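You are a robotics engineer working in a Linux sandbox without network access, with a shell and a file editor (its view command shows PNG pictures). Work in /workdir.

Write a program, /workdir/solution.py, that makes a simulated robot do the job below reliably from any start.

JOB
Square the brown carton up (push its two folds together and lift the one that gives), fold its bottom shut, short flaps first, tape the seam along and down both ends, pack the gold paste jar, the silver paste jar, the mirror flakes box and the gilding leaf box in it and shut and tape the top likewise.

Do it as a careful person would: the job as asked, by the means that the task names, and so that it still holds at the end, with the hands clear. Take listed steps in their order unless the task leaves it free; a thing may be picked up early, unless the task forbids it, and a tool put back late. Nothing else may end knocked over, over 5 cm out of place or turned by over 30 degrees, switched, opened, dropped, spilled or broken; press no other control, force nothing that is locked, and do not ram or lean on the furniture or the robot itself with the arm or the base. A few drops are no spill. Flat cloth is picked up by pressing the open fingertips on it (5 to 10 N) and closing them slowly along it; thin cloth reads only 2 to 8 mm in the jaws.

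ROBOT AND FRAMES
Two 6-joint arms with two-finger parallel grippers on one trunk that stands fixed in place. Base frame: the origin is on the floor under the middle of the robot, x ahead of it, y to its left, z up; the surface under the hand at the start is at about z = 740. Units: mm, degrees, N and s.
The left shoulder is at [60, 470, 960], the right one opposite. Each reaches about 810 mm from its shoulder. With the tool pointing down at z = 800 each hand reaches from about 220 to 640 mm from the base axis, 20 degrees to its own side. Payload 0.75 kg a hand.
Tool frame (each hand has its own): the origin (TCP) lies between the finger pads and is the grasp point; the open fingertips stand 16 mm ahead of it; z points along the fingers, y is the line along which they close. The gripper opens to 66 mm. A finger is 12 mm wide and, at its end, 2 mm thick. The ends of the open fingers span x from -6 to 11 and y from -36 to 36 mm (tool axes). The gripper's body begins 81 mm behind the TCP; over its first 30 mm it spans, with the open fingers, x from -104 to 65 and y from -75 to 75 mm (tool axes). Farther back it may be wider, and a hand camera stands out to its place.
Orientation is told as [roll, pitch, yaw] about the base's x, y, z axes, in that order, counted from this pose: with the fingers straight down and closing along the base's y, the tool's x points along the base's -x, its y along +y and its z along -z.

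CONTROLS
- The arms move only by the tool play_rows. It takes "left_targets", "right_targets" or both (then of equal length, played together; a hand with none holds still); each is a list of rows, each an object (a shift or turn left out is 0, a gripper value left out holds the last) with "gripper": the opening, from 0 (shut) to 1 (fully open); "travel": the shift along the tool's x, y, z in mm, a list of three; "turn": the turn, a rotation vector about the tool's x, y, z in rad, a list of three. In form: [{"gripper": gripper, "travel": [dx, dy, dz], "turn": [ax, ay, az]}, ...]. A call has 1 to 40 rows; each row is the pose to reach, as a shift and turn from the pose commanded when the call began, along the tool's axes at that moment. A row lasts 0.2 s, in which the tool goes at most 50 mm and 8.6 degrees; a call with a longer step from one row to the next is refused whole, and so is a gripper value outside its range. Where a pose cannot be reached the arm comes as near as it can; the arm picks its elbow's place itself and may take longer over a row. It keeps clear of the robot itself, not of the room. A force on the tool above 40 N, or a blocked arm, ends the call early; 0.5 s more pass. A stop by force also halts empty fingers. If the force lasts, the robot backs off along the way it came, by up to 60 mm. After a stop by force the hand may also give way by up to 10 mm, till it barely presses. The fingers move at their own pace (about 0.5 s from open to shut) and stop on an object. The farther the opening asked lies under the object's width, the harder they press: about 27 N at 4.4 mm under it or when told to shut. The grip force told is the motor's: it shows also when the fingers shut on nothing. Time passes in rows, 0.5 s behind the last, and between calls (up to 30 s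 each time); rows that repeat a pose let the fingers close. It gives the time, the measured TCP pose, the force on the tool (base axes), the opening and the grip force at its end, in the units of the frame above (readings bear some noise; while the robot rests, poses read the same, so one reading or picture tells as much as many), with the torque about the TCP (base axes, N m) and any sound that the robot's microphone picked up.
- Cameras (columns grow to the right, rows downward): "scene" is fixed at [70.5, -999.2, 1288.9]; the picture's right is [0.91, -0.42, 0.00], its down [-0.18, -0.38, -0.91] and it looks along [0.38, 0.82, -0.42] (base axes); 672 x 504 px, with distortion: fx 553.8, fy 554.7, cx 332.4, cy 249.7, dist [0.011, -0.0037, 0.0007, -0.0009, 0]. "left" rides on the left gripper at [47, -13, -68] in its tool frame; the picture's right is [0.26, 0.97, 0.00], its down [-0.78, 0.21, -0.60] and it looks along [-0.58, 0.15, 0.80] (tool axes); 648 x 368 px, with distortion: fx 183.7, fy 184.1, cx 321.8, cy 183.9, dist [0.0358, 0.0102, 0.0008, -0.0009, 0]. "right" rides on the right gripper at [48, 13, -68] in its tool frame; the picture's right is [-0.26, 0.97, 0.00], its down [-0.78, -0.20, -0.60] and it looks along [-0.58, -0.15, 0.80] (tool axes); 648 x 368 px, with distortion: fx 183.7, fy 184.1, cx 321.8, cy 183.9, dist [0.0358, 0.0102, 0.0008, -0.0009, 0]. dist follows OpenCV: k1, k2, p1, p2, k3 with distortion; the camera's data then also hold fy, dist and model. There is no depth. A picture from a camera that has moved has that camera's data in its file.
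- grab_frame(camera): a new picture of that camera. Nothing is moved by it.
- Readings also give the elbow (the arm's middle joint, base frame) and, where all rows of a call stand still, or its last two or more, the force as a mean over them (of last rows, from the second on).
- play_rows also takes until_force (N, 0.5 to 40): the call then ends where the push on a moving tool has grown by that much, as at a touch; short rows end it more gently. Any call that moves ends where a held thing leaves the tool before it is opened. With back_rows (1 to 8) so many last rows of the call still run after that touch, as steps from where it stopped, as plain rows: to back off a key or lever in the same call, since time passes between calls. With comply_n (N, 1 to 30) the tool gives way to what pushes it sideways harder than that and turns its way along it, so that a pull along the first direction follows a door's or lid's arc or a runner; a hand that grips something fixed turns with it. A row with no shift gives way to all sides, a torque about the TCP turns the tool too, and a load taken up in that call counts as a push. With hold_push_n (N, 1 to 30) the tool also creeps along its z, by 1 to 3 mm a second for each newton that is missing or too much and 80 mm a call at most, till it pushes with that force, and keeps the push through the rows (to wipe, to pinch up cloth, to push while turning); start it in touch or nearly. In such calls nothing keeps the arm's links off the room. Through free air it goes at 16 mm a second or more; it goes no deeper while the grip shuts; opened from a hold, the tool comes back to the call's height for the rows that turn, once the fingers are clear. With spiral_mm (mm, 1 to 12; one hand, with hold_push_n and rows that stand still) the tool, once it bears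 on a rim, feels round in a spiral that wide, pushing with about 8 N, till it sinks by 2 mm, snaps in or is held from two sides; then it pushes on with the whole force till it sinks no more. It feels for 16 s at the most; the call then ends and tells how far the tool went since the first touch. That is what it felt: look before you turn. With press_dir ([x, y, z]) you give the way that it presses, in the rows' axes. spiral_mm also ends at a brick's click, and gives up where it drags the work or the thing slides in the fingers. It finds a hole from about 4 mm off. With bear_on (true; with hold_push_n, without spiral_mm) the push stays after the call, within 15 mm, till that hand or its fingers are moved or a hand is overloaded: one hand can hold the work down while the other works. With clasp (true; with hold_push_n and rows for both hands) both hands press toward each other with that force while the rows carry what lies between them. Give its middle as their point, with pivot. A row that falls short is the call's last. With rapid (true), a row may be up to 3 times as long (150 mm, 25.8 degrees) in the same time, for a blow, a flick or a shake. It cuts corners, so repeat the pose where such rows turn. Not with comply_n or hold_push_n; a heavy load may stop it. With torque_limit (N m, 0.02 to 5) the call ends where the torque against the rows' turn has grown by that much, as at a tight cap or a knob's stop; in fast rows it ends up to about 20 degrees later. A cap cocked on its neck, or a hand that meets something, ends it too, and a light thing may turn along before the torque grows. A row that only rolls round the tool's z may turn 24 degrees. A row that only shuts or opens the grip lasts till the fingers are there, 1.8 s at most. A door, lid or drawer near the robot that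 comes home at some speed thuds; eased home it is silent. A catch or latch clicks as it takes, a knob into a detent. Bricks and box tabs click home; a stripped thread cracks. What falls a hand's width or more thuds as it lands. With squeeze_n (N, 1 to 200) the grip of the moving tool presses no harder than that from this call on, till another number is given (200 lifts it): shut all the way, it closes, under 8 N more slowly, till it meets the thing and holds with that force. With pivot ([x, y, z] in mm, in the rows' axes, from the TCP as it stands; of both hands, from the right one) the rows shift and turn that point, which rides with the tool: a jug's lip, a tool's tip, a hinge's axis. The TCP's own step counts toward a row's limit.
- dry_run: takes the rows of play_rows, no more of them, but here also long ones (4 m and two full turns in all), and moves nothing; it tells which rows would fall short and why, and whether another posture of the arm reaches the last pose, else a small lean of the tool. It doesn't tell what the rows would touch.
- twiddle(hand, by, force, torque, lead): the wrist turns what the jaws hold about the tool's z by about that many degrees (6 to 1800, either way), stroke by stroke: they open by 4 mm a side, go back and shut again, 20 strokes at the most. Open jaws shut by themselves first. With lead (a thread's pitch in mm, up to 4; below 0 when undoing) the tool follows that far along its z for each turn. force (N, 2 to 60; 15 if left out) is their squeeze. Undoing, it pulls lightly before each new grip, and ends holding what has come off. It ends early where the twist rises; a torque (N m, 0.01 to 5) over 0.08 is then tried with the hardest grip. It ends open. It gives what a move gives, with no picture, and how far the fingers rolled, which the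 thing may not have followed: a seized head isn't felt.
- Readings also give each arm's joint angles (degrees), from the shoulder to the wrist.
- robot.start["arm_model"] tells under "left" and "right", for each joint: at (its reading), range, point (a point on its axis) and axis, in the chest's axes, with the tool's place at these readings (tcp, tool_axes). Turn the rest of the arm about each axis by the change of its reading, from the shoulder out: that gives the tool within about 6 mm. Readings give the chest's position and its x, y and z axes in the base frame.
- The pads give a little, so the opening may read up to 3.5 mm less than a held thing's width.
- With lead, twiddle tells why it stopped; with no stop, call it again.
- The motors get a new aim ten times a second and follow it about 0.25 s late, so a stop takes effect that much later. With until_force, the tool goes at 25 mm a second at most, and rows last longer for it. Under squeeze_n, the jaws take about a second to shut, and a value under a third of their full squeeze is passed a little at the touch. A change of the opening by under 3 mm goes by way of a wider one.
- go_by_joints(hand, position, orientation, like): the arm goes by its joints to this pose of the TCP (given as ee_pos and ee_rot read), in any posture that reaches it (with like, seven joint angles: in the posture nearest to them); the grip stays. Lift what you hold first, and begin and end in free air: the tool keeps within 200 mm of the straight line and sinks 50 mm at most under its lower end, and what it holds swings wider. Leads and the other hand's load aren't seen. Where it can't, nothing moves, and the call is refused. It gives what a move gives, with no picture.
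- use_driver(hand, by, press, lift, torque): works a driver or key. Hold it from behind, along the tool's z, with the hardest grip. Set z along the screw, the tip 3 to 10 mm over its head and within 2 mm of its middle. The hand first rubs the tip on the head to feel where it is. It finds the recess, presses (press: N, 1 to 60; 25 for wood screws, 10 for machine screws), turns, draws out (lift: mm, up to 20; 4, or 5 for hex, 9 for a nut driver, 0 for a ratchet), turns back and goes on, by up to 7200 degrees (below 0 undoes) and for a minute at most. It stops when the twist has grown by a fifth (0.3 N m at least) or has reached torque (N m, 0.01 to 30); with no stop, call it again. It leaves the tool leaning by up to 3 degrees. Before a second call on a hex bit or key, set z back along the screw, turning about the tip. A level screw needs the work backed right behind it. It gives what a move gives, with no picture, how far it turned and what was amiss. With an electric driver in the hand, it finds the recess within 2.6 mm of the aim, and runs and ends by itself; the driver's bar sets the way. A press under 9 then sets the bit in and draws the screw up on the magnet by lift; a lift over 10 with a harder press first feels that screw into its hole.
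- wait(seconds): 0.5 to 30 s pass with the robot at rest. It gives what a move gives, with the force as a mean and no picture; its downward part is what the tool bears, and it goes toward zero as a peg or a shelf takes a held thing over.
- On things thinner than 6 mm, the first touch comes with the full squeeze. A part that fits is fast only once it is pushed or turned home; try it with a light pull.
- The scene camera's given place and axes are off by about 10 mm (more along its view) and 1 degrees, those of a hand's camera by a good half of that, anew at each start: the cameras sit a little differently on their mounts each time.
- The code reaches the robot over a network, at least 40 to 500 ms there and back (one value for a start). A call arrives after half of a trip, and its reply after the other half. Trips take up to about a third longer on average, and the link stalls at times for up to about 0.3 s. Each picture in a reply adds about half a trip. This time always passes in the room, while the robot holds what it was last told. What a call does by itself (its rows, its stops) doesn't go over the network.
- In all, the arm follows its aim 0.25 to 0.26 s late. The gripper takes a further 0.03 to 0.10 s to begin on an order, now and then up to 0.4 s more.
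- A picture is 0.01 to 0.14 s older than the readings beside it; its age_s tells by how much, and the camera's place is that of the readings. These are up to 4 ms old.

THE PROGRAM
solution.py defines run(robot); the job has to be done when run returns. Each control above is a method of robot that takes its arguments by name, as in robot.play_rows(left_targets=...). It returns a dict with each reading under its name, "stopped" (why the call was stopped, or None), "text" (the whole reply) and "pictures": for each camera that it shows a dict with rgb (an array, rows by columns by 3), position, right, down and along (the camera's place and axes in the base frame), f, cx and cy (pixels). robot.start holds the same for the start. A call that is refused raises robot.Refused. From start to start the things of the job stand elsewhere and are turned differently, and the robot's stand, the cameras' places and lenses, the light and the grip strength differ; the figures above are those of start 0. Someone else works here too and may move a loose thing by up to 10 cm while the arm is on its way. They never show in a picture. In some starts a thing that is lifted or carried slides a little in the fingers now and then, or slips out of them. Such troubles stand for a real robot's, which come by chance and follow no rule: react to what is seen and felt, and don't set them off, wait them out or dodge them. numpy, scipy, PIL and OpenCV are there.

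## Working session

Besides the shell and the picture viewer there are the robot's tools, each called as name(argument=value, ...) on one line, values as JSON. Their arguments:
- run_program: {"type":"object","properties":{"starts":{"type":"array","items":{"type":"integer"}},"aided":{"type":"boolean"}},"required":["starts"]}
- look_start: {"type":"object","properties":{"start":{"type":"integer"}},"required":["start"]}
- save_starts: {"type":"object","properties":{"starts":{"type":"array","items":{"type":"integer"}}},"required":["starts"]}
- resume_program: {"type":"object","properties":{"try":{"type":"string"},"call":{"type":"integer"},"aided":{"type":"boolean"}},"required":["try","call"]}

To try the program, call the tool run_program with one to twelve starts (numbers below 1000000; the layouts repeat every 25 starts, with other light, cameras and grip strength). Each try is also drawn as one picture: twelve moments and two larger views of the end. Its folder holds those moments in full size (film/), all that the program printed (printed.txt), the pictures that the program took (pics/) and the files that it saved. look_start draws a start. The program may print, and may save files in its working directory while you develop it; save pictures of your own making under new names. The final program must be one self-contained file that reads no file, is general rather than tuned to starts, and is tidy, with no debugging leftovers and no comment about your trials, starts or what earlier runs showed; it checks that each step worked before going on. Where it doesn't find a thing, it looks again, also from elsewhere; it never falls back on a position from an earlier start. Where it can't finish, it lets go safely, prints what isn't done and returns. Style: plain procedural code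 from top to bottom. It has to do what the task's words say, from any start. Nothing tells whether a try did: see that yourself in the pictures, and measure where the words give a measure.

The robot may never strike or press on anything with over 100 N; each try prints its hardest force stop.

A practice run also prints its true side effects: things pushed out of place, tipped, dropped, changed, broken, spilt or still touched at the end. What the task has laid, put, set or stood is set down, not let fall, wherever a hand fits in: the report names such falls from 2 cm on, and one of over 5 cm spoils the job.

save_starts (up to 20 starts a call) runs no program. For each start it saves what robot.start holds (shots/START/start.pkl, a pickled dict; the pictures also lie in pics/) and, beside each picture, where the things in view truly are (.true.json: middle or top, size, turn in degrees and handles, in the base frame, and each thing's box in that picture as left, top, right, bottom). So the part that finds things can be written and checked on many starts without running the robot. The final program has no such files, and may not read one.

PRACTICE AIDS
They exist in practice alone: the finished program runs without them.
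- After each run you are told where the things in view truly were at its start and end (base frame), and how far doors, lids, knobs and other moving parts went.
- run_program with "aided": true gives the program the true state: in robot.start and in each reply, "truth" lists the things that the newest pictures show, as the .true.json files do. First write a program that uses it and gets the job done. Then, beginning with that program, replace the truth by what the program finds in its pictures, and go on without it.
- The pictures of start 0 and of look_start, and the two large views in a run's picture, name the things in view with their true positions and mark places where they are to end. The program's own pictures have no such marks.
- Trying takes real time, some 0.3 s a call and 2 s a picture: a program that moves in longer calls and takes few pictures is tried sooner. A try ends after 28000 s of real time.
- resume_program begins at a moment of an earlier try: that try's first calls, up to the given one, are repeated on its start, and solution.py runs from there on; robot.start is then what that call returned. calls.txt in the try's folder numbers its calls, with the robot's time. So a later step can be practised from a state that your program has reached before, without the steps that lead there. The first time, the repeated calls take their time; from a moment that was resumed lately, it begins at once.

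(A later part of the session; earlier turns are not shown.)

View /workdir/v/a.png

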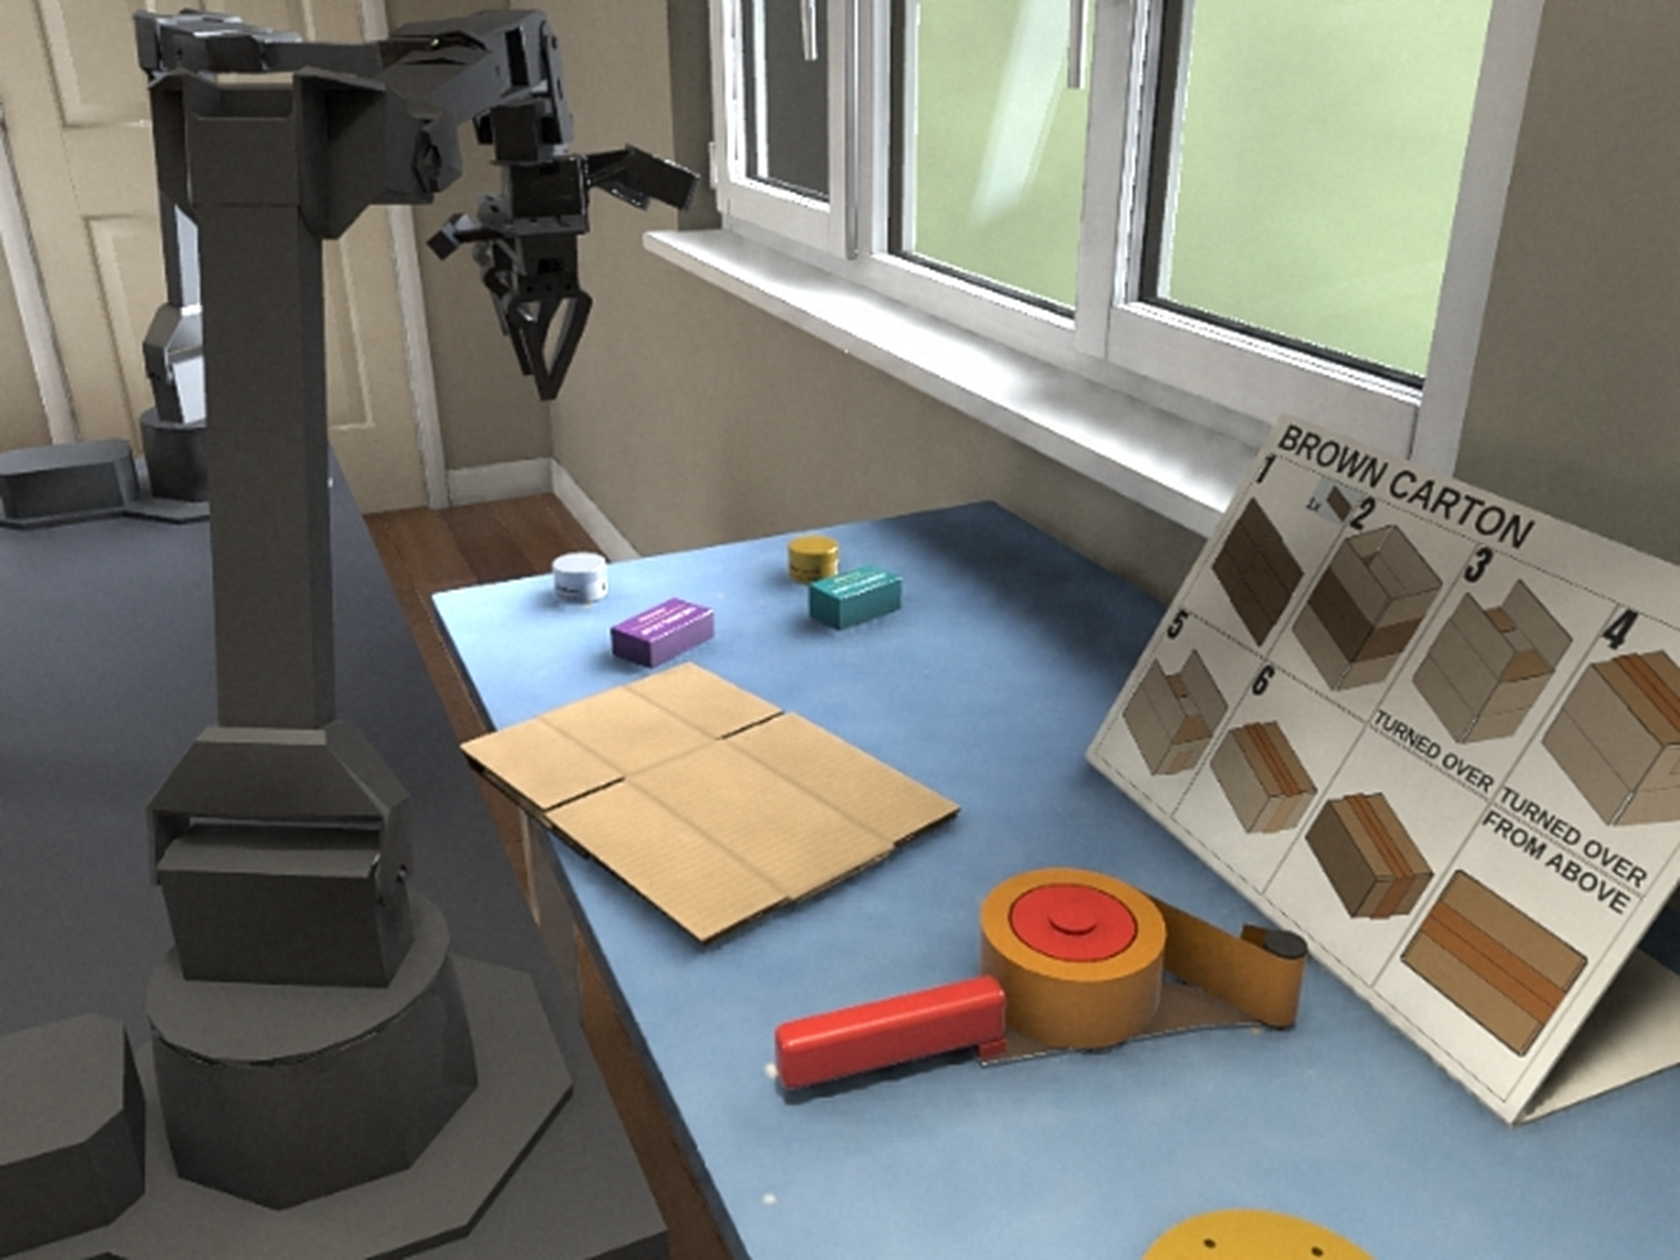

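View /workdir/v/m0.png

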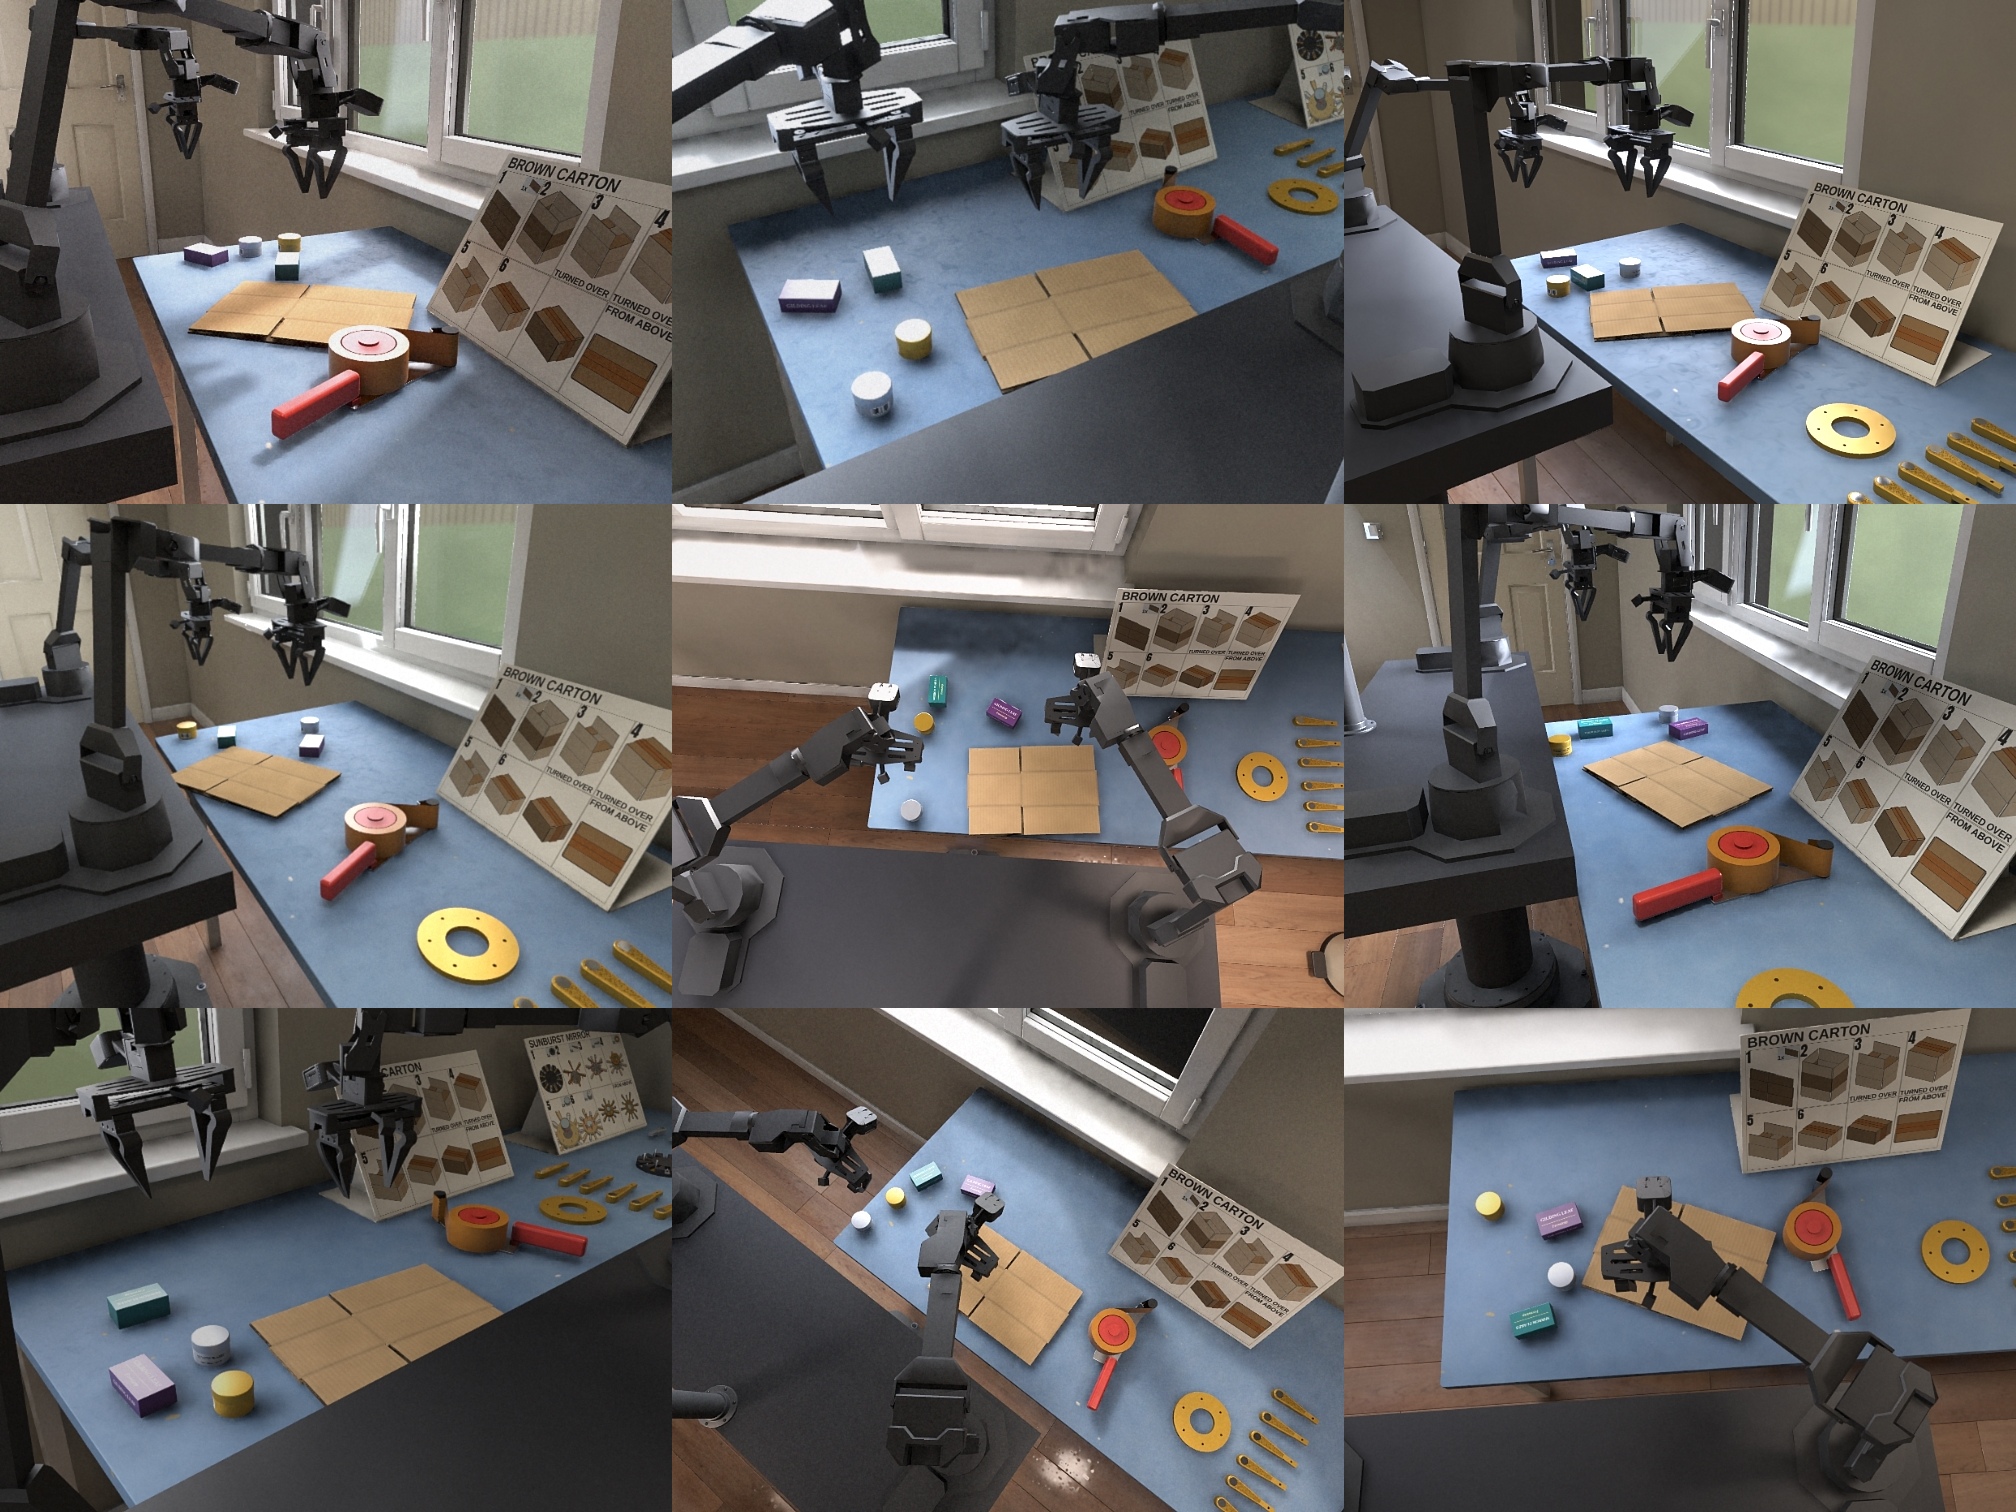

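View /workdir/v/m1.png

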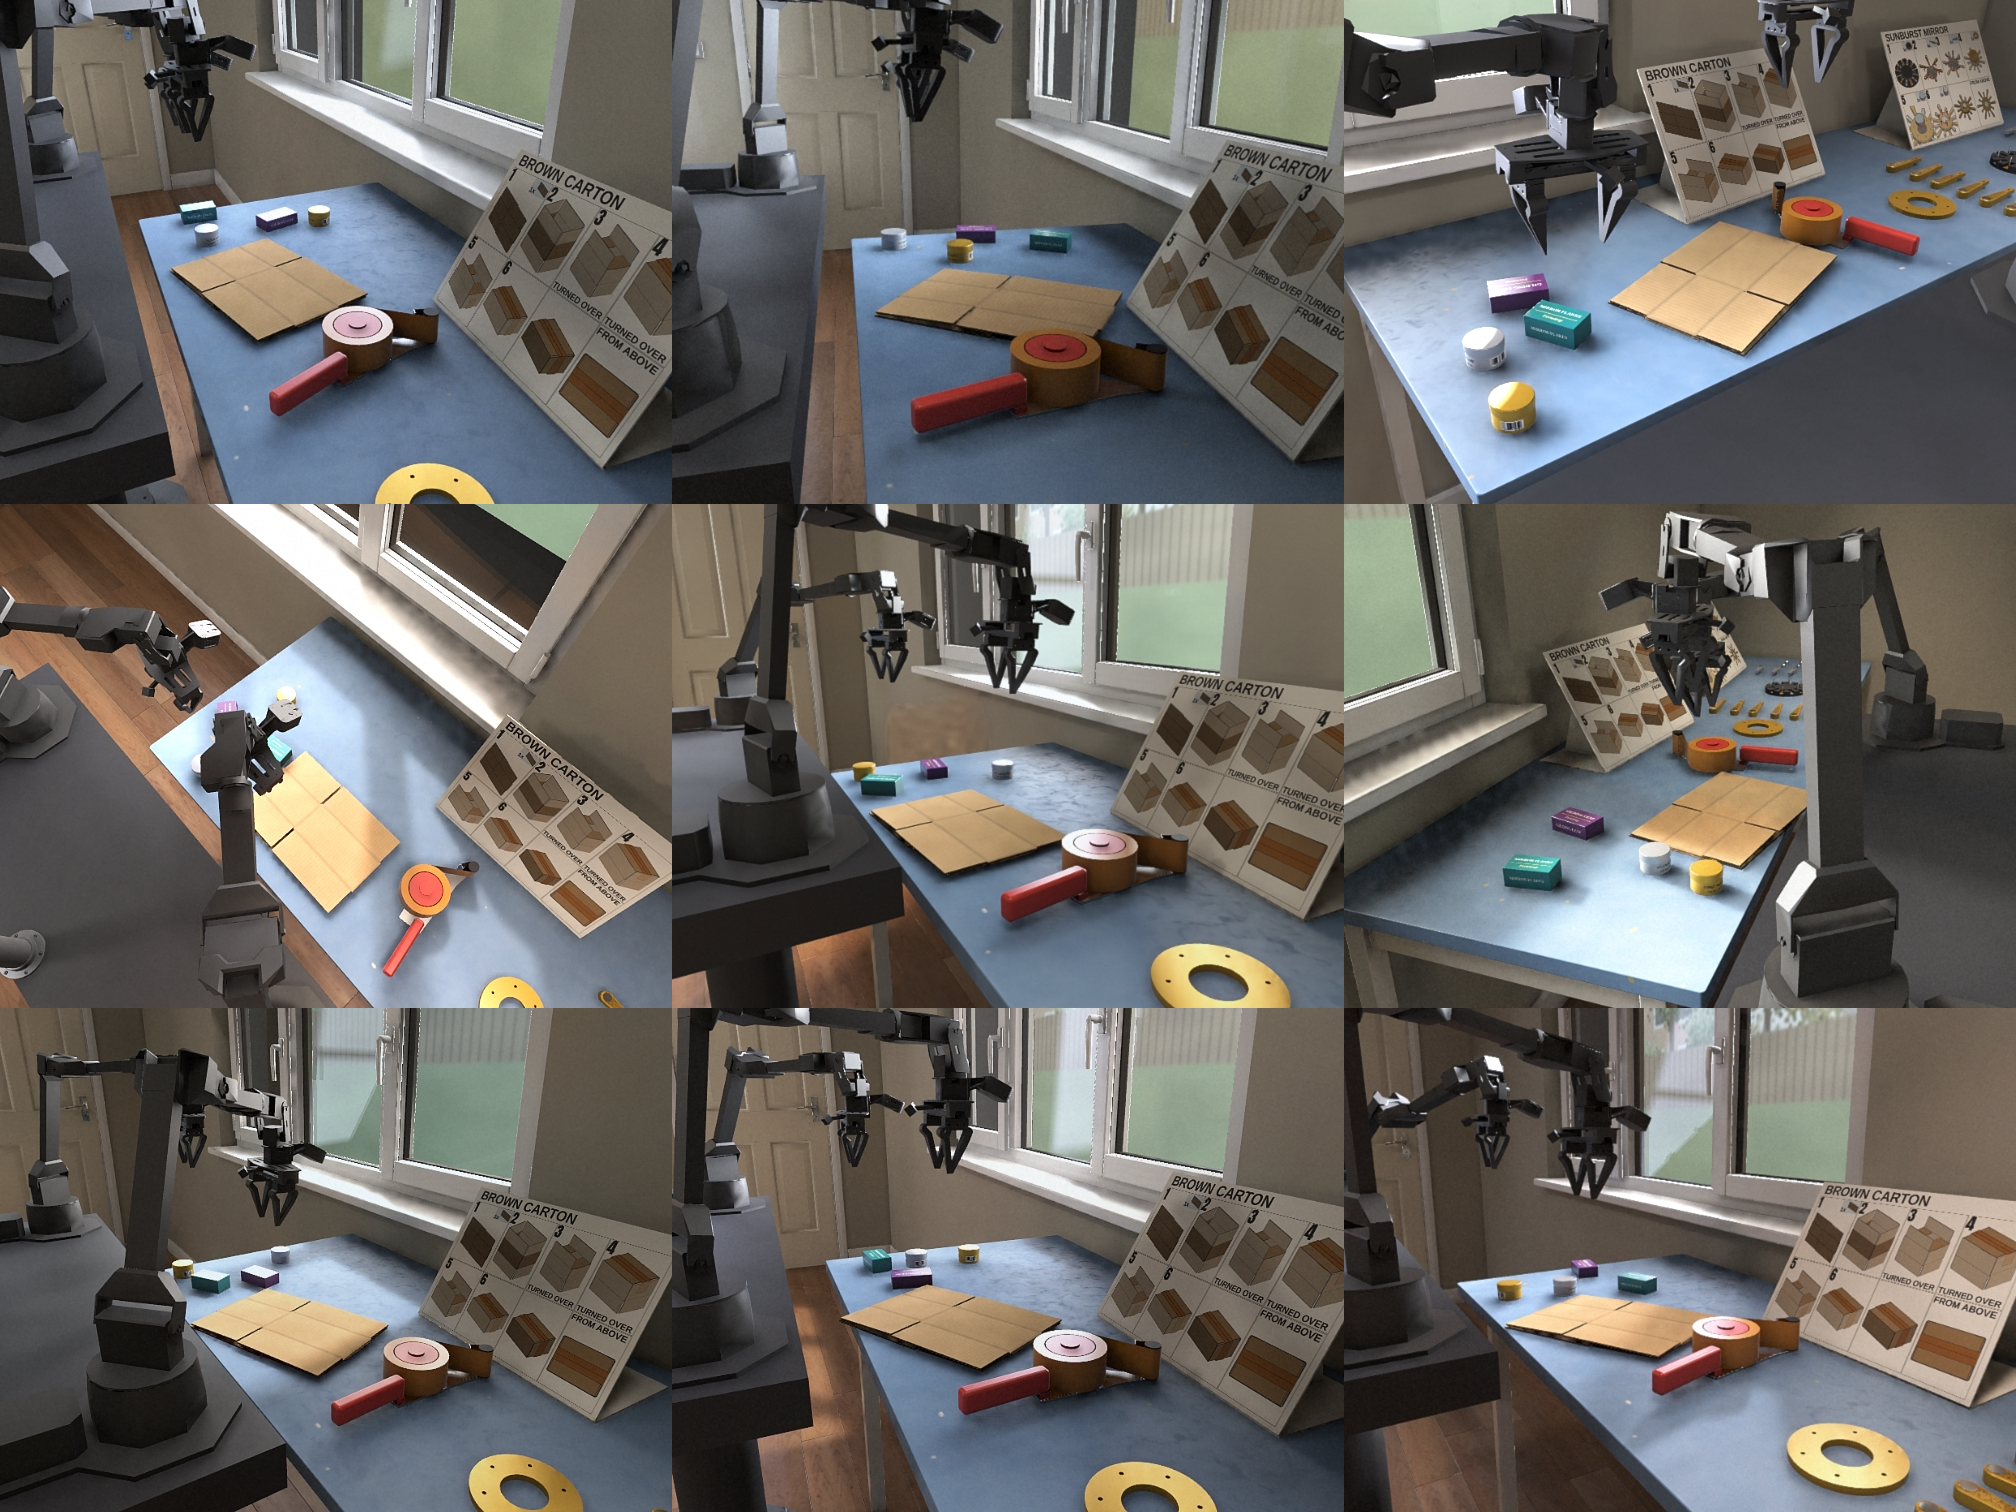

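```bash
cd /workdir; python3 -c "
import json,pickle
import numpy as np
names={}
for i in range(25):
    for c in ['scene','left','right']:
        for t in json.load(open(f'shots/{i}/pics/000_{c}.true.json'))['things']: names.setdefault(t['name'],[]).append((i,c,t))
for n,v in names.items(): print(n,len(v))
for n,v in names.items():
    if 'tape' in n:
        for x in v: print(x)
for i in range(25):
    d=pickle.load(open(f'shots/{i}/start.pkl','rb'))
    p=d['pictures']['scene']
    print(i,p['position'],p['along'],p['f'],d['pictures']['left']['f'],d['pictures']['right']['f'],d['pictures']['left']['dist'],d['chest position'])
"
```

```text
brown carton 72
gold paste jar 75
brown carton inside 75
silver paste jar 75
mirror flakes box 75
gilding leaf box 75
brown carton left bottom flap 72
brown carton left wall 75
brown carton front bottom flap 72
brown carton left top flap 69
brown carton back bottom flap 75
brown carton back wall 75
brown carton front top flap 72
brown carton right bottom flap 48
brown carton right wall 30
brown carton back top flap 72
red tape gun 27
brown carton right top flap 21
(1, 'scene', {'name': 'red tape gun', 'centre': [428.0, -476.0, 769.0], 'size': [307.0, 125.0, 58.0], 'yaw': 22.0, 'tilt': 0, 'foot_top_z': [740.0, 798.0], 'handles': [[348.0, -527.0, 769.0]], 'box': [271, 325, 460, 440]})
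(1, 'left', {'name': 'red tape gun', 'centre': [428.0, -476.0, 769.0], 'size': [307.0, 125.0, 58.0], 'yaw': 22.0, 'tilt': 0, 'foot_top_z': [740.0, 798.0], 'handles': [[348.0, -527.0, 769.0]]})
(1, 'right', {'name': 'red tape gun', 'centre': [428.0, -476.0, 769.0], 'size': [307.0, 125.0, 58.0], 'yaw': 22.0, 'tilt': 0, 'foot_top_z': [740.0, 798.0], 'handles': [[348.0, -527.0, 769.0]], 'box': [13, -32, 262, 171]})
(3, 'scene', {'name': 'red tape gun', 'centre': [501.0, -562.0, 769.0], 'size': [307.0, 125.0, 58.0], 'yaw': 20.0, 'tilt': 0, 'foot_top_z': [740.0, 798.0], 'handles': [[420.0, -610.0, 769.0]], 'box': [374, 315, 477, 402]})
(3, 'left', {'name': 'red tape gun', 'centre': [501.0, -562.0, 769.0], 'size': [307.0, 125.0, 58.0], 'yaw': 20.0, 'tilt': 0, 'foot_top_z': [740.0, 798.0], 'handles': [[420.0, -610.0, 769.0]]})
(3, 'right', {'name': 'red tape gun', 'centre': [501.0, -562.0, 769.0], 'size': [307.0, 125.0, 58.0], 'yaw': 20.0, 'tilt': 0, 'foot_top_z': [740.0, 798.0], 'handles': [[420.0, -610.0, 769.0]], 'box': [166, 95, 288, 221]})
(5, 'scene', {'name': 'red tape gun', 'centre': [450.0, -538.0, 769.0], 'size': [307.0, 125.0, 58.0], 'yaw': 3.0, 'tilt': 0, 'foot_top_z': [740.0, 798.0], 'handles': [[357.0, -561.0, 769.0]], 'box': [476, 199, 517, 287]})
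(5, 'left', {'name': 'red tape gun', 'centre': [450.0, -538.0, 769.0], 'size': [307.0, 125.0, 58.0], 'yaw': 3.0, 'tilt': 0, 'foot_top_z': [740.0, 798.0], 'handles': [[357.0, -561.0, 769.0]]})
(5, 'right', {'name': 'red tape gun', 'centre': [450.0, -538.0, 769.0], 'size': [307.0, 125.0, 58.0], 'yaw': 3.0, 'tilt': 0, 'foot_top_z': [740.0, 798.0], 'handles': [[357.0, -561.0, 769.0]], 'box': [-34, 7, 213, 201]})
(8, 'scene', {'name': 'red tape gun', 'centre': [439.0, -626.0, 769.0], 'size': [307.0, 125.0, 58.0], 'yaw': 10.0, 'tilt': 0, 'foot_top_z': [740.0, 798.0], 'handles': [[350.0, -659.0, 769.0]], 'box': [415, 290, 486, 403]})
(8, 'left', {'name': 'red tape gun', 'centre': [439.0, -626.0, 769.0], 'size': [307.0, 125.0, 58.0], 'yaw': 10.0, 'tilt': 0, 'foot_top_z': [740.0, 798.0], 'handles': [[350.0, -659.0, 769.0]]})
(8, 'right', {'name': 'red tape gun', 'centre': [439.0, -626.0, 769.0], 'size': [307.0, 125.0, 58.0], 'yaw': 10.0, 'tilt': 0, 'foot_top_z': [740.0, 798.0], 'handles': [[350.0, -659.0, 769.0]], 'box': [36, 107, 211, 251]})
(12, 'scene', {'name': 'red tape gun', 'centre': [483.0, -522.0, 769.0], 'size': [307.0, 125.0, 58.0], 'yaw': 15.0, 'tilt': 0, 'foot_top_z': [740.0, 798.0], 'handles': [[397.0, -562.0, 769.0]], 'box': [427, 181, 576, 256]})
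(12, 'left', {'name': 'red tape gun', 'centre': [483.0, -522.0, 769.0], 'size': [307.0, 125.0, 58.0], 'yaw': 15.0, 'tilt': 0, 'foot_top_z': [740.0, 798.0], 'handles': [[397.0, -562.0, 769.0]]})
(12, 'right', {'name': 'red tape gun', 'centre': [483.0, -522.0, 769.0], 'size': [307.0, 125.0, 58.0], 'yaw': 15.0, 'tilt': 0, 'foot_top_z': [740.0, 798.0], 'handles': [[397.0, -562.0, 769.0]], 'box': [157, 57, 284, 197]})
(15, 'scene', {'name': 'red tape gun', 'centre': [425.0, -416.0, 769.0], 'size': [307.0, 125.0, 58.0], 'yaw': 2.0, 'tilt': 0, 'foot_top_z': [740.0, 798.0], 'handles': [[332.0, -437.0, 769.0]], 'box': [328, 226, 455, 268]})
(15, 'left', {'name': 'red tape gun', 'centre': [425.0, -416.0, 769.0], 'size': [307.0, 125.0, 58.0], 'yaw': 2.0, 'tilt': 0, 'foot_top_z': [740.0, 798.0], 'handles': [[332.0, -437.0, 769.0]], 'box': [-80, -23, 23, 88]})
(15, 'right', {'name': 'red tape gun', 'centre': [425.0, -416.0, 769.0], 'size': [307.0, 125.0, 58.0], 'yaw': 2.0, 'tilt': 0, 'foot_top_z': [740.0, 798.0], 'handles': [[332.0, -437.0, 769.0]], 'box': [26, 69, 234, 256]})
(19, 'scene', {'name': 'red tape gun', 'centre': [429.0, -413.0, 769.0], 'size': [307.0, 125.0, 58.0], 'yaw': 18.0, 'tilt': 0, 'foot_top_z': [740.0, 798.0], 'handles': [[346.0, -458.0, 769.0]], 'box': [280, 300, 421, 391]})
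(19, 'left', {'name': 'red tape gun', 'centre': [429.0, -413.0, 769.0], 'size': [307.0, 125.0, 58.0], 'yaw': 18.0, 'tilt': 0, 'foot_top_z': [740.0, 798.0], 'handles': [[346.0, -458.0, 769.0]]})
(19, 'right', {'name': 'red tape gun', 'centre': [429.0, -413.0, 769.0], 'size': [307.0, 125.0, 58.0], 'yaw': 18.0, 'tilt': 0, 'foot_top_z': [740.0, 798.0], 'handles': [[346.0, -458.0, 769.0]], 'box': [62, 112, 227, 219]})
(20, 'scene', {'name': 'red tape gun', 'centre': [436.0, -530.0, 769.0], 'size': [307.0, 125.0, 58.0], 'yaw': 21.0, 'tilt': 0, 'foot_top_z': [740.0, 798.0], 'handles': [[355.0, -580.0, 769.0]], 'box': [222, 301, 439, 410]})
(20, 'left', {'name': 'red tape gun', 'centre': [436.0, -530.0, 769.0], 'size': [307.0, 125.0, 58.0], 'yaw': 21.0, 'tilt': 0, 'foot_top_z': [740.0, 798.0], 'handles': [[355.0, -580.0, 769.0]]})
(20, 'right', {'name': 'red tape gun', 'centre': [436.0, -530.0, 769.0], 'size': [307.0, 125.0, 58.0], 'yaw': 21.0, 'tilt': 0, 'foot_top_z': [740.0, 798.0], 'handles': [[355.0, -580.0, 769.0]], 'box': [-56, -45, 242, 195]})
(21, 'scene', {'name': 'red tape gun', 'centre': [421.0, -385.0, 769.0], 'size': [307.0, 125.0, 58.0], 'yaw': 6.0, 'tilt': 0, 'foot_top_z': [740.0, 798.0], 'handles': [[329.0, -411.0, 769.0]], 'box': [359, 212, 519, 261]})
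(21, 'left', {'name': 'red tape gun', 'centre': [421.0, -385.0, 769.0], 'size': [307.0, 125.0, 58.0], 'yaw': 6.0, 'tilt': 0, 'foot_top_z': [740.0, 798.0], 'handles': [[329.0, -411.0, 769.0]]})
(21, 'right', {'name': 'red tape gun', 'centre': [421.0, -385.0, 769.0], 'size': [307.0, 125.0, 58.0], 'yaw': 6.0, 'tilt': 0, 'foot_top_z': [740.0, 798.0], 'handles': [[329.0, -411.0, 769.0]], 'box': [151, 116, 275, 241]})
0 [  70.5 -999.2 1288.9] [ 0.3816  0.8247 -0.4174] 553.8 183.7 183.7 [ 0.0358  0.0102  0.0008 -0.0009  0.    ] [-0.1, 0.1, 960.0]
1 [  121.6 -1091.1  1142.5] [ 0.4037  0.8687 -0.287 ] 598.8 183.7 183.7 [ 0.0358  0.0102  0.0008 -0.0009  0.    ] [-0.2, -0.1, 960.0]
2 [-302.3  293.9 1413. ] [ 0.7312 -0.4002 -0.5524] 675.6 183.7 183.7 [ 0.0358  0.0102  0.0008 -0.0009  0.    ] [-0.1, -0.1, 959.8]
3 [ -258.8 -1339.1  1337.9] [ 0.564   0.7568 -0.3304] 675.6 183.7 183.7 [ 0.0358  0.0102  0.0008 -0.0009  0.    ] [0.2, 0.1, 960.0]
4 [    6.7 -1183.2  1264.7] [ 0.4528  0.8068 -0.3795] 519.9 183.7 183.7 [ 0.0358  0.0102  0.0008 -0.0009  0.    ] [0.0, -0.0, 960.3]
5 [ 138.1 -125.9 1855.6] [ 0.2717  0.0167 -0.9622] 425.0 183.7 183.7 [ 0.0358  0.0102  0.0008 -0.0009  0.    ] [0.1, -0.0, 960.0]
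6 [  137.7 -1225.8  1247.3] [ 0.2664  0.8808 -0.3914] 557.3 183.7 183.7 [ 0.0358  0.0102  0.0008 -0.0009  0.    ] [0.1, -0.0, 960.0]
7 [-254.7  494.2 1296.9] [ 0.6959 -0.5617 -0.4474] 675.6 183.7 183.7 [ 0.0358  0.0102  0.0008 -0.0009  0.    ] [-0.1, 0.0, 960.0]
8 [ 157.  -524.  1893.5] [ 0.2693  0.2033 -0.9413] 451.0 183.7 183.7 [ 0.0358  0.0102  0.0008 -0.0009  0.    ] [-0.1, -0.1, 960.0]
9 [  51.1 -197.6 2020.9] [ 0.3169 -0.025  -0.9481] 662.0 183.7 183.7 [ 0.0358  0.0102  0.0008 -0.0009  0.    ] [-0.1, 0.1, 960.1]
10 [  164.1 -1127.3  1277.8] [ 0.3329  0.8408 -0.4269] 585.7 183.7 183.7 [ 0.0358  0.0102  0.0008 -0.0009  0.    ] [0.1, 0.1, 960.0]
11 [  241.8 -1020.5  1122.9] [ 0.2457  0.9274 -0.282 ] 623.3 183.7 183.7 [ 0.0358  0.0102  0.0008 -0.0009  0.    ] [0.1, -0.0, 960.0]
12 [-242.6  374.5 1288.5] [ 0.7083 -0.5362 -0.4591] 675.6 183.7 183.7 [ 0.0358  0.0102  0.0008 -0.0009  0.    ] [0.0, 0.0, 960.1]
13 [ 178.3 -468.1 1876.5] [ 0.2957  0.3042 -0.9055] 478.7 183.7 183.7 [ 0.0358  0.0102  0.0008 -0.0009  0.    ] [0.0, -0.0, 959.8]
14 [    4.  -1191.5  1125.5] [ 0.4475  0.8575 -0.2538] 543.3 183.7 183.7 [ 0.0358  0.0102  0.0008 -0.0009  0.    ] [0.0, 0.0, 960.0]
15 [   4.4  959.9 1297.3] [ 0.3156 -0.8772 -0.3618] 675.6 183.7 183.7 [ 0.0358  0.0102  0.0008 -0.0009  0.    ] [-0.1, 0.1, 960.1]
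16 [  -41.2 -1038.9  1223.7] [ 0.4878  0.7979 -0.3542] 519.0 183.7 183.7 [ 0.0358  0.0102  0.0008 -0.0009  0.    ] [-0.0, 0.2, 960.2]
17 [  161.  -1217.6  1154.9] [ 0.37    0.8821 -0.2914] 567.5 183.7 183.7 [ 0.0358  0.0102  0.0008 -0.0009  0.    ] [0.2, -0.0, 960.0]
18 [    3.5 -1276.7  1096.7] [ 0.5336  0.8196 -0.2086] 573.6 183.7 183.7 [ 0.0358  0.0102  0.0008 -0.0009  0.    ] [0.1, 0.1, 960.0]
19 [   30.4 -1102.9  1244.9] [ 0.4377  0.8116 -0.387 ] 532.5 183.7 183.7 [ 0.0358  0.0102  0.0008 -0.0009  0.    ] [0.1, -0.0, 959.9]
20 [  251.6 -1241.3  1231.4] [ 0.2447  0.8863 -0.3932] 667.1 183.7 183.7 [ 0.0358  0.0102  0.0008 -0.0009  0.    ] [-0.1, -0.1, 959.9]
21 [  75.9  768.6 1107.1] [ 0.4156 -0.8652 -0.2806] 675.6 183.7 183.7 [ 0.0358  0.0102  0.0008 -0.0009  0.    ] [0.2, -0.1, 960.0]
22 [-161.1  482.8 1286. ] [ 0.6333 -0.6228 -0.4593] 675.6 183.7 183.7 [ 0.0358  0.0102  0.0008 -0.0009  0.    ] [0.2, -0.1, 960.1]
23 [    9.  -1247.3  1093.6] [ 0.4972  0.8393 -0.2198] 641.3 183.7 183.7 [ 0.0358  0.0102  0.0008 -0.0009  0.    ] [0.1, 0.1, 959.9]
24 [  159.8 -1381.   1345.3] [ 0.279   0.8932 -0.3525] 675.6 183.7 183.7 [ 0.0358  0.0102  0.0008 -0.0009  0.    ] [-0.1, -0.1, 959.9]
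```

```bash
mkdir -p /workdir/dev && cd /workdir && cat > dev/lib0.py <<'EOF'
import numpy as np, time, pickle
from scipy.spatial.transform import Rotation as Rot

R0 = np.diag([-1.0, 1.0, -1.0])
S = {}
def A(*a): return np.array(a, float)
def unit(v): v = np.asarray(v, float); return v / np.linalg.norm(v)
def rot(axis, deg): return Rot.from_rotvec(unit(axis) * np.radians(deg)).as_matrix()
def from_rpy(r): return Rot.from_euler('xyz', r, degrees=True).as_matrix() @ R0
def to_rpy(R): return Rot.from_matrix(R @ R0).as_euler('xyz', degrees=True)
def frame(z, y):
    z = unit(z); y = np.asarray(y, float); y = unit(y - z * (y @ z))
    return np.column_stack([np.cross(y, z), y, z])
def pose(h, r=None):
    r = r or S['last']
    return A(*r[h + '_ee_pos']), from_rpy(r[h + '_ee_rot'])
def init(robot):
    S['robot'] = robot; S['last'] = robot.start
    S['cmd'] = {h: pose(h) for h in ('left', 'right')}
def note(r):
    S['last'] = r
    return r
def interp(a, b, t):
    rv = Rot.from_matrix(a[1].T @ b[1]).as_rotvec()
    return a[0] + (b[0] - a[0]) * t, a[1] @ Rot.from_rotvec(rv * t).as_matrix()
def play(paths, grip=None, **kw):
    n = len(next(iter(paths.values())))
    for i in range(0, n, 40):
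        args = {}
        for h, P in paths.items():
            p0, Rc = S['cmd'][h]
            rows = []
            for p, R in P[i:i + 40]:
                row = {'travel': (Rc.T @ (p - p0)).tolist(), 'turn': Rot.from_matrix(Rc.T @ R).as_rotvec().tolist()}
                if grip and h in grip: row['gripper'] = grip[h]
                rows.append(row)
            args[h + '_targets'] = rows
        r = note(S['robot'].play_rows(**args, **kw))
        for h, P in paths.items(): S['cmd'][h] = P[i:i + 40][-1]
        if r['stopped']:
            print('STOP', r['text']); 
            for h in paths: S['cmd'][h] = pose(h)
            return r
    return r
def move(goals, grip=None, step=35, turn=7, **kw):
    n = 1
    for h, g in goals.items():
        c = S['cmd'][h]
        n = max(n, int(np.ceil(np.linalg.norm(g[0] - c[0]) / step)), int(np.ceil(np.degrees(Rot.from_matrix(c[1].T @ g[1]).magnitude()) / turn)))
    return play({h: [interp(S['cmd'][h], g, (k + 1) / n) for k in range(n)] for h, g in goals.items()}, grip, **kw)
def err(h):
    p, R = pose(h); c = S['cmd'][h]
    return np.round(p - c[0], 1), np.round(np.degrees(Rot.from_matrix(R @ c[1].T).as_rotvec()), 1)
EOF
cat > dev/e1.py <<'EOF'
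def run(robot):
    import os
    print(os.getcwd(), [m for m in dir(robot) if not m.startswith('_')])
    init(robot)
    print(robot.start.keys())
    t=time.time()
    r=move({'right':(A(400,-450,950),R0)})
    print(time.time()-t, r.keys(), r['text'], r['pictures'].keys(), err('right'))
    t=time.time()
    r=robot.grab_frame(camera='right'); print(time.time()-t, r.keys(), r['text'])
    print(r.get('truth'))
    for p,R in [(A(600,-430,860),R0),(A(590,-420,830),R0),(A(520,-450,880),rot([0,1,0],-25)@R0),(A(500,-470,900),rot([0,1,0],25)@R0),
                (A(560,-350,820),rot([0,0,1],-90)@R0),(A(560,-350,900),rot([0,0,1],-90)@R0),(A(560,-500,900),rot([0,0,1],70)@R0),(A(560,-500,800),rot([0,0,1],70)@R0),(A(500,-500,950),R0)]:
        t=time.time()
        r=move({'right':(p,R)}); print(time.time()-t,r['time_s'],err('right'),r['right_contact_force'],r['right_joint angles'])
        robot.grab_frame(camera='right')
    print(robot.dry_run(right_targets=[{'travel':[-900,0,0]}]))
EOF
cat dev/lib0.py dev/e1.py > solution.py
```

```text
(no output)
```

run_program(starts=[1], aided=true)

```text
start 1: the program ran to its end; ended at 25 s after 21 calls; force stops 0; side effects: none; picture: runs/003_start1/film.png
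truly, at the start (base frame, mm): brown carton middle [412.0, -181.0, 742.0], turned -39.0 degrees; gold paste jar middle [563.0, 130.0, 758.0], turned 138.0 degrees; brown carton inside top [387.0, -212.0, 813.0], turned -39.0 degrees; silver paste jar middle [475.0, 141.0, 758.0], turned 152.0 degrees; mirror flakes box middle [506.0, -13.0, 757.0], turned -113.0 degrees; gilding leaf box middle [374.0, 139.0, 754.0], turned 121.0 degrees; brown carton back bottom flap middle [469.0, -332.0, 751.0], turned to 0.0 degrees (shut 90.0, open 0.0); brown carton back wall middle [521.0, -269.0, 751.0], turned to 178.0 degrees (shut 90.0, open 0.0); brown carton right bottom flap middle [495.0, -348.0, 744.0], turned to -0.0 degrees (shut 90.0, open 0.0); brown carton front bottom flap middle [361.0, -244.0, 742.0], turned to 0.0 degrees (shut 90.0, open 0.0); brown carton left bottom flap middle [340.0, -222.0, 748.0], turned to 0.0 degrees (shut 90.0, open 0.0); brown carton back top flap middle [572.0, -206.0, 751.0], turned to 0.0 degrees (shut 90.0, open 0.0); brown carton left wall middle [389.0, -162.0, 748.0], turned to 2.0 degrees (shut 90.0, open 0.0); red tape gun middle [428.0, -476.0, 769.0], turned 22.0 degrees; brown carton front top flap middle [463.0, -118.0, 742.0], turned to 0.0 degrees (shut 90.0, open 0.0); brown carton left top flap middle [438.0, -102.0, 748.0], turned to 0.0 degrees (shut 90.0, open 0.0)
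truly, at the end (base frame, mm): brown carton middle [412.0, -181.0, 742.0], turned -39.0 degrees; gold paste jar middle [563.0, 130.0, 758.0], turned 138.0 degrees; brown carton inside top [387.0, -212.0, 813.0], turned -39.0 degrees; silver paste jar middle [475.0, 141.0, 758.0], turned 152.0 degrees; mirror flakes box middle [506.0, -13.0, 757.0], turned -113.0 degrees; gilding leaf box middle [374.0, 139.0, 754.0], turned 121.0 degrees; red tape gun middle [428.0, -476.0, 769.0], turned 22.0 degrees; brown carton right bottom flap middle [495.0, -348.0, 744.0], turned to -0.0 degrees (shut 90.0, open 0.0); brown carton back bottom flap middle [469.0, -332.0, 751.0], turned to 0.0 degrees (shut 90.0, open 0.0); carton leaflet middle [748.0, -503.0, 873.0], turned -91.0 degrees; brown carton back wall middle [521.0, -269.0, 751.0], turned to 178.0 degrees (shut 90.0, open 0.0); brown carton left top flap middle [438.0, -102.0, 748.0], turned to 0.0 degrees (shut 90.0, open 0.0); brown carton front bottom flap middle [361.0, -244.0, 742.0], turned to 0.0 degrees (shut 90.0, open 0.0); brown carton back top flap middle [572.0, -206.0, 751.0], turned to 0.0 degrees (shut 90.0, open 0.0); brown carton front top flap middle [463.0, -118.0, 742.0], turned to 0.0 degrees (shut 90.0, open 0.0); mirror ring middle [430.0, -795.0, 744.0], turned -90.0 degrees
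truly, parts that move: brown carton back bottom flap turns from 90 (shut) to 0 (open) degrees: 0 at the start, 0 to 0 on the way, 0 at the end; brown carton back wall turns from 90 (shut) to 0 (open) degrees: 178 at the start, 178 to 178 on the way, 178 at the end; brown carton right bottom flap turns from 90 (shut) to 0 (open) degrees: -0 at the start, -0 to -0 on the way, -0 at the end; brown carton front bottom flap turns from 90 (shut) to 0 (open) degrees: 0 at the start, 0 to 0 on the way, 0 at the end; brown carton left bottom flap turns from 90 (shut) to 0 (open) degrees: 0 at the start, 0 to 0 on the way, 0 at the end; brown carton back top flap turns from 90 (shut) to 0 (open) degrees: 0 at the start, 0 to 0 on the way, 0 at the end; brown carton left wall turns from 90 (shut) to 0 (open) degrees: 2 at the start, 2 to 2 on the way, 2 at the end; brown carton front top flap turns from 90 (shut) to 0 (open) degrees: 0 at the start, 0 to 0 on the way, 0 at the end
ame': 'silver paste jar', 'centre': [475.0, 141.0, 758.0], 'size': [52.0, 52.0, 36.0], 'yaw': 152.0, 'tilt': 0, 'foot_top_z': [740.0, 776.0]}, {'name': 'mirror flakes box', 'centre': [506.0, -13.0, 757.0], 'size': [80.0, 46.0, 34.0], 'yaw': -113.0, 'tilt': 0, 'foot_top_z': [740.0, 774.0]}, {'name': 'gilding leaf box', 'centre': [374.0, 139.0, 754.0], 'size': [85.0, 50.0, 28.0], 'yaw': 121.0, 'tilt': 0, 'foot_top_z': [740.0, 768.0]}, {'name': 'red tape gun', 'centre': [428.0, -476.0, 769.0], 'size': [307.0, 125.0, 58.0], 'yaw': 22.0, 'tilt': 0, 'foot_top_z': [740.0, 798.0], 'handles': [[348.0, -527.0, 769.0]]}, {'name': 'brown carton right bottom flap', 'centre': [495.0, -348.0, 744.0], 'handles': [[461.0, -355.0, 743.0]], 'moves': 'turns', 'axis': [-0.78, 0.63, -0.03], 'pivot': [518.0, -320.0, 744.0], 'now':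 -0.0, 'shut_open': [90.0, 0.0]}, {'name': 'brown carton back bottom flap', 'centre': [469.0, -332.0, 751.0], 'handles': [[477.0, -374.0, 751.0]], 'moves': 'turns', 'axis': [0.78, -0.63, 0.0], 'pivot': [492.0, -304.0, 751.0], 'now': 0.0, 'shut_open': [90.0, 0.0]}, {'name': 'carton leaflet', 'centre': [748.0, -503.0, 873.0], 'size': [420.0, 193.0, 265.0], 'yaw': -91.0, 'tilt': 0, 'foot_top_z': [740.0, 1005.0]}, {'name': 'brown carton back wall', 'centre': [521.0, -269.0, 751.0], 'moves': 'turns', 'axis': [-0.63, -0.78, 0.0], 'pivot': [598.0, -332.0, 749.0], 'now': 178.0, 'shut_open': [90.0, 0.0]}, {'name': 'brown carton left top flap', 'centre': [438.0, -102.0, 748.0], 'handles': [[455.0, -81.0, 748.0]], 'moves': 'turns', 'axis': [-0.78, 0.63, -0.03], 'pivot': [415.0, -129.0, 748.0], 'now': 0.0, 'shut_open': [90.0, 0.0]}, {'name': 'brown carton front bottom flap', 'centre': [361.0, -244.0, 742.0], 'handles': [[318.0, -245.0, 742.0]], 'moves': 'turns', 'axis': [-0.78, 0.63, 0.0], 'pivot': [383.0, -216.0, 742.0], 'now': 0.0, 'shut_open': [90.0, 0.0]}, {'name': 'brown carton back top flap', 'centre': [572.0, -206.0, 751.0], 'handles': [[589.0, -185.0, 751.0]], 'moves': 'turns', 'axis': [-0.78, 0.63, 0.0], 'pivot': [549.0, -234.0, 751.0], 'now': 0.0, 'shut_open': [90.0, 0.0]}, {'name': 'brown carton front top flap', 'centre': [463.0, -118.0, 742.0], 'handles': [[481.0, -97.0, 742.0]], 'moves': 'turns', 'axis': [0.78, -0.63, 0.0], 'pivot': [441.0, -145.0, 742.0], 'now': 0.0, 'shut_open': [90.0, 0.0]}, {'name': 'mirror ring', 'centre': [430.0, -795.0, 744.0], 'size': [132.0, 130.0, 9.0], 'yaw': -90.0, 'tilt': 0, 'foot_top_z': [740.0, 749.0]}], 'pictures': {}}
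```

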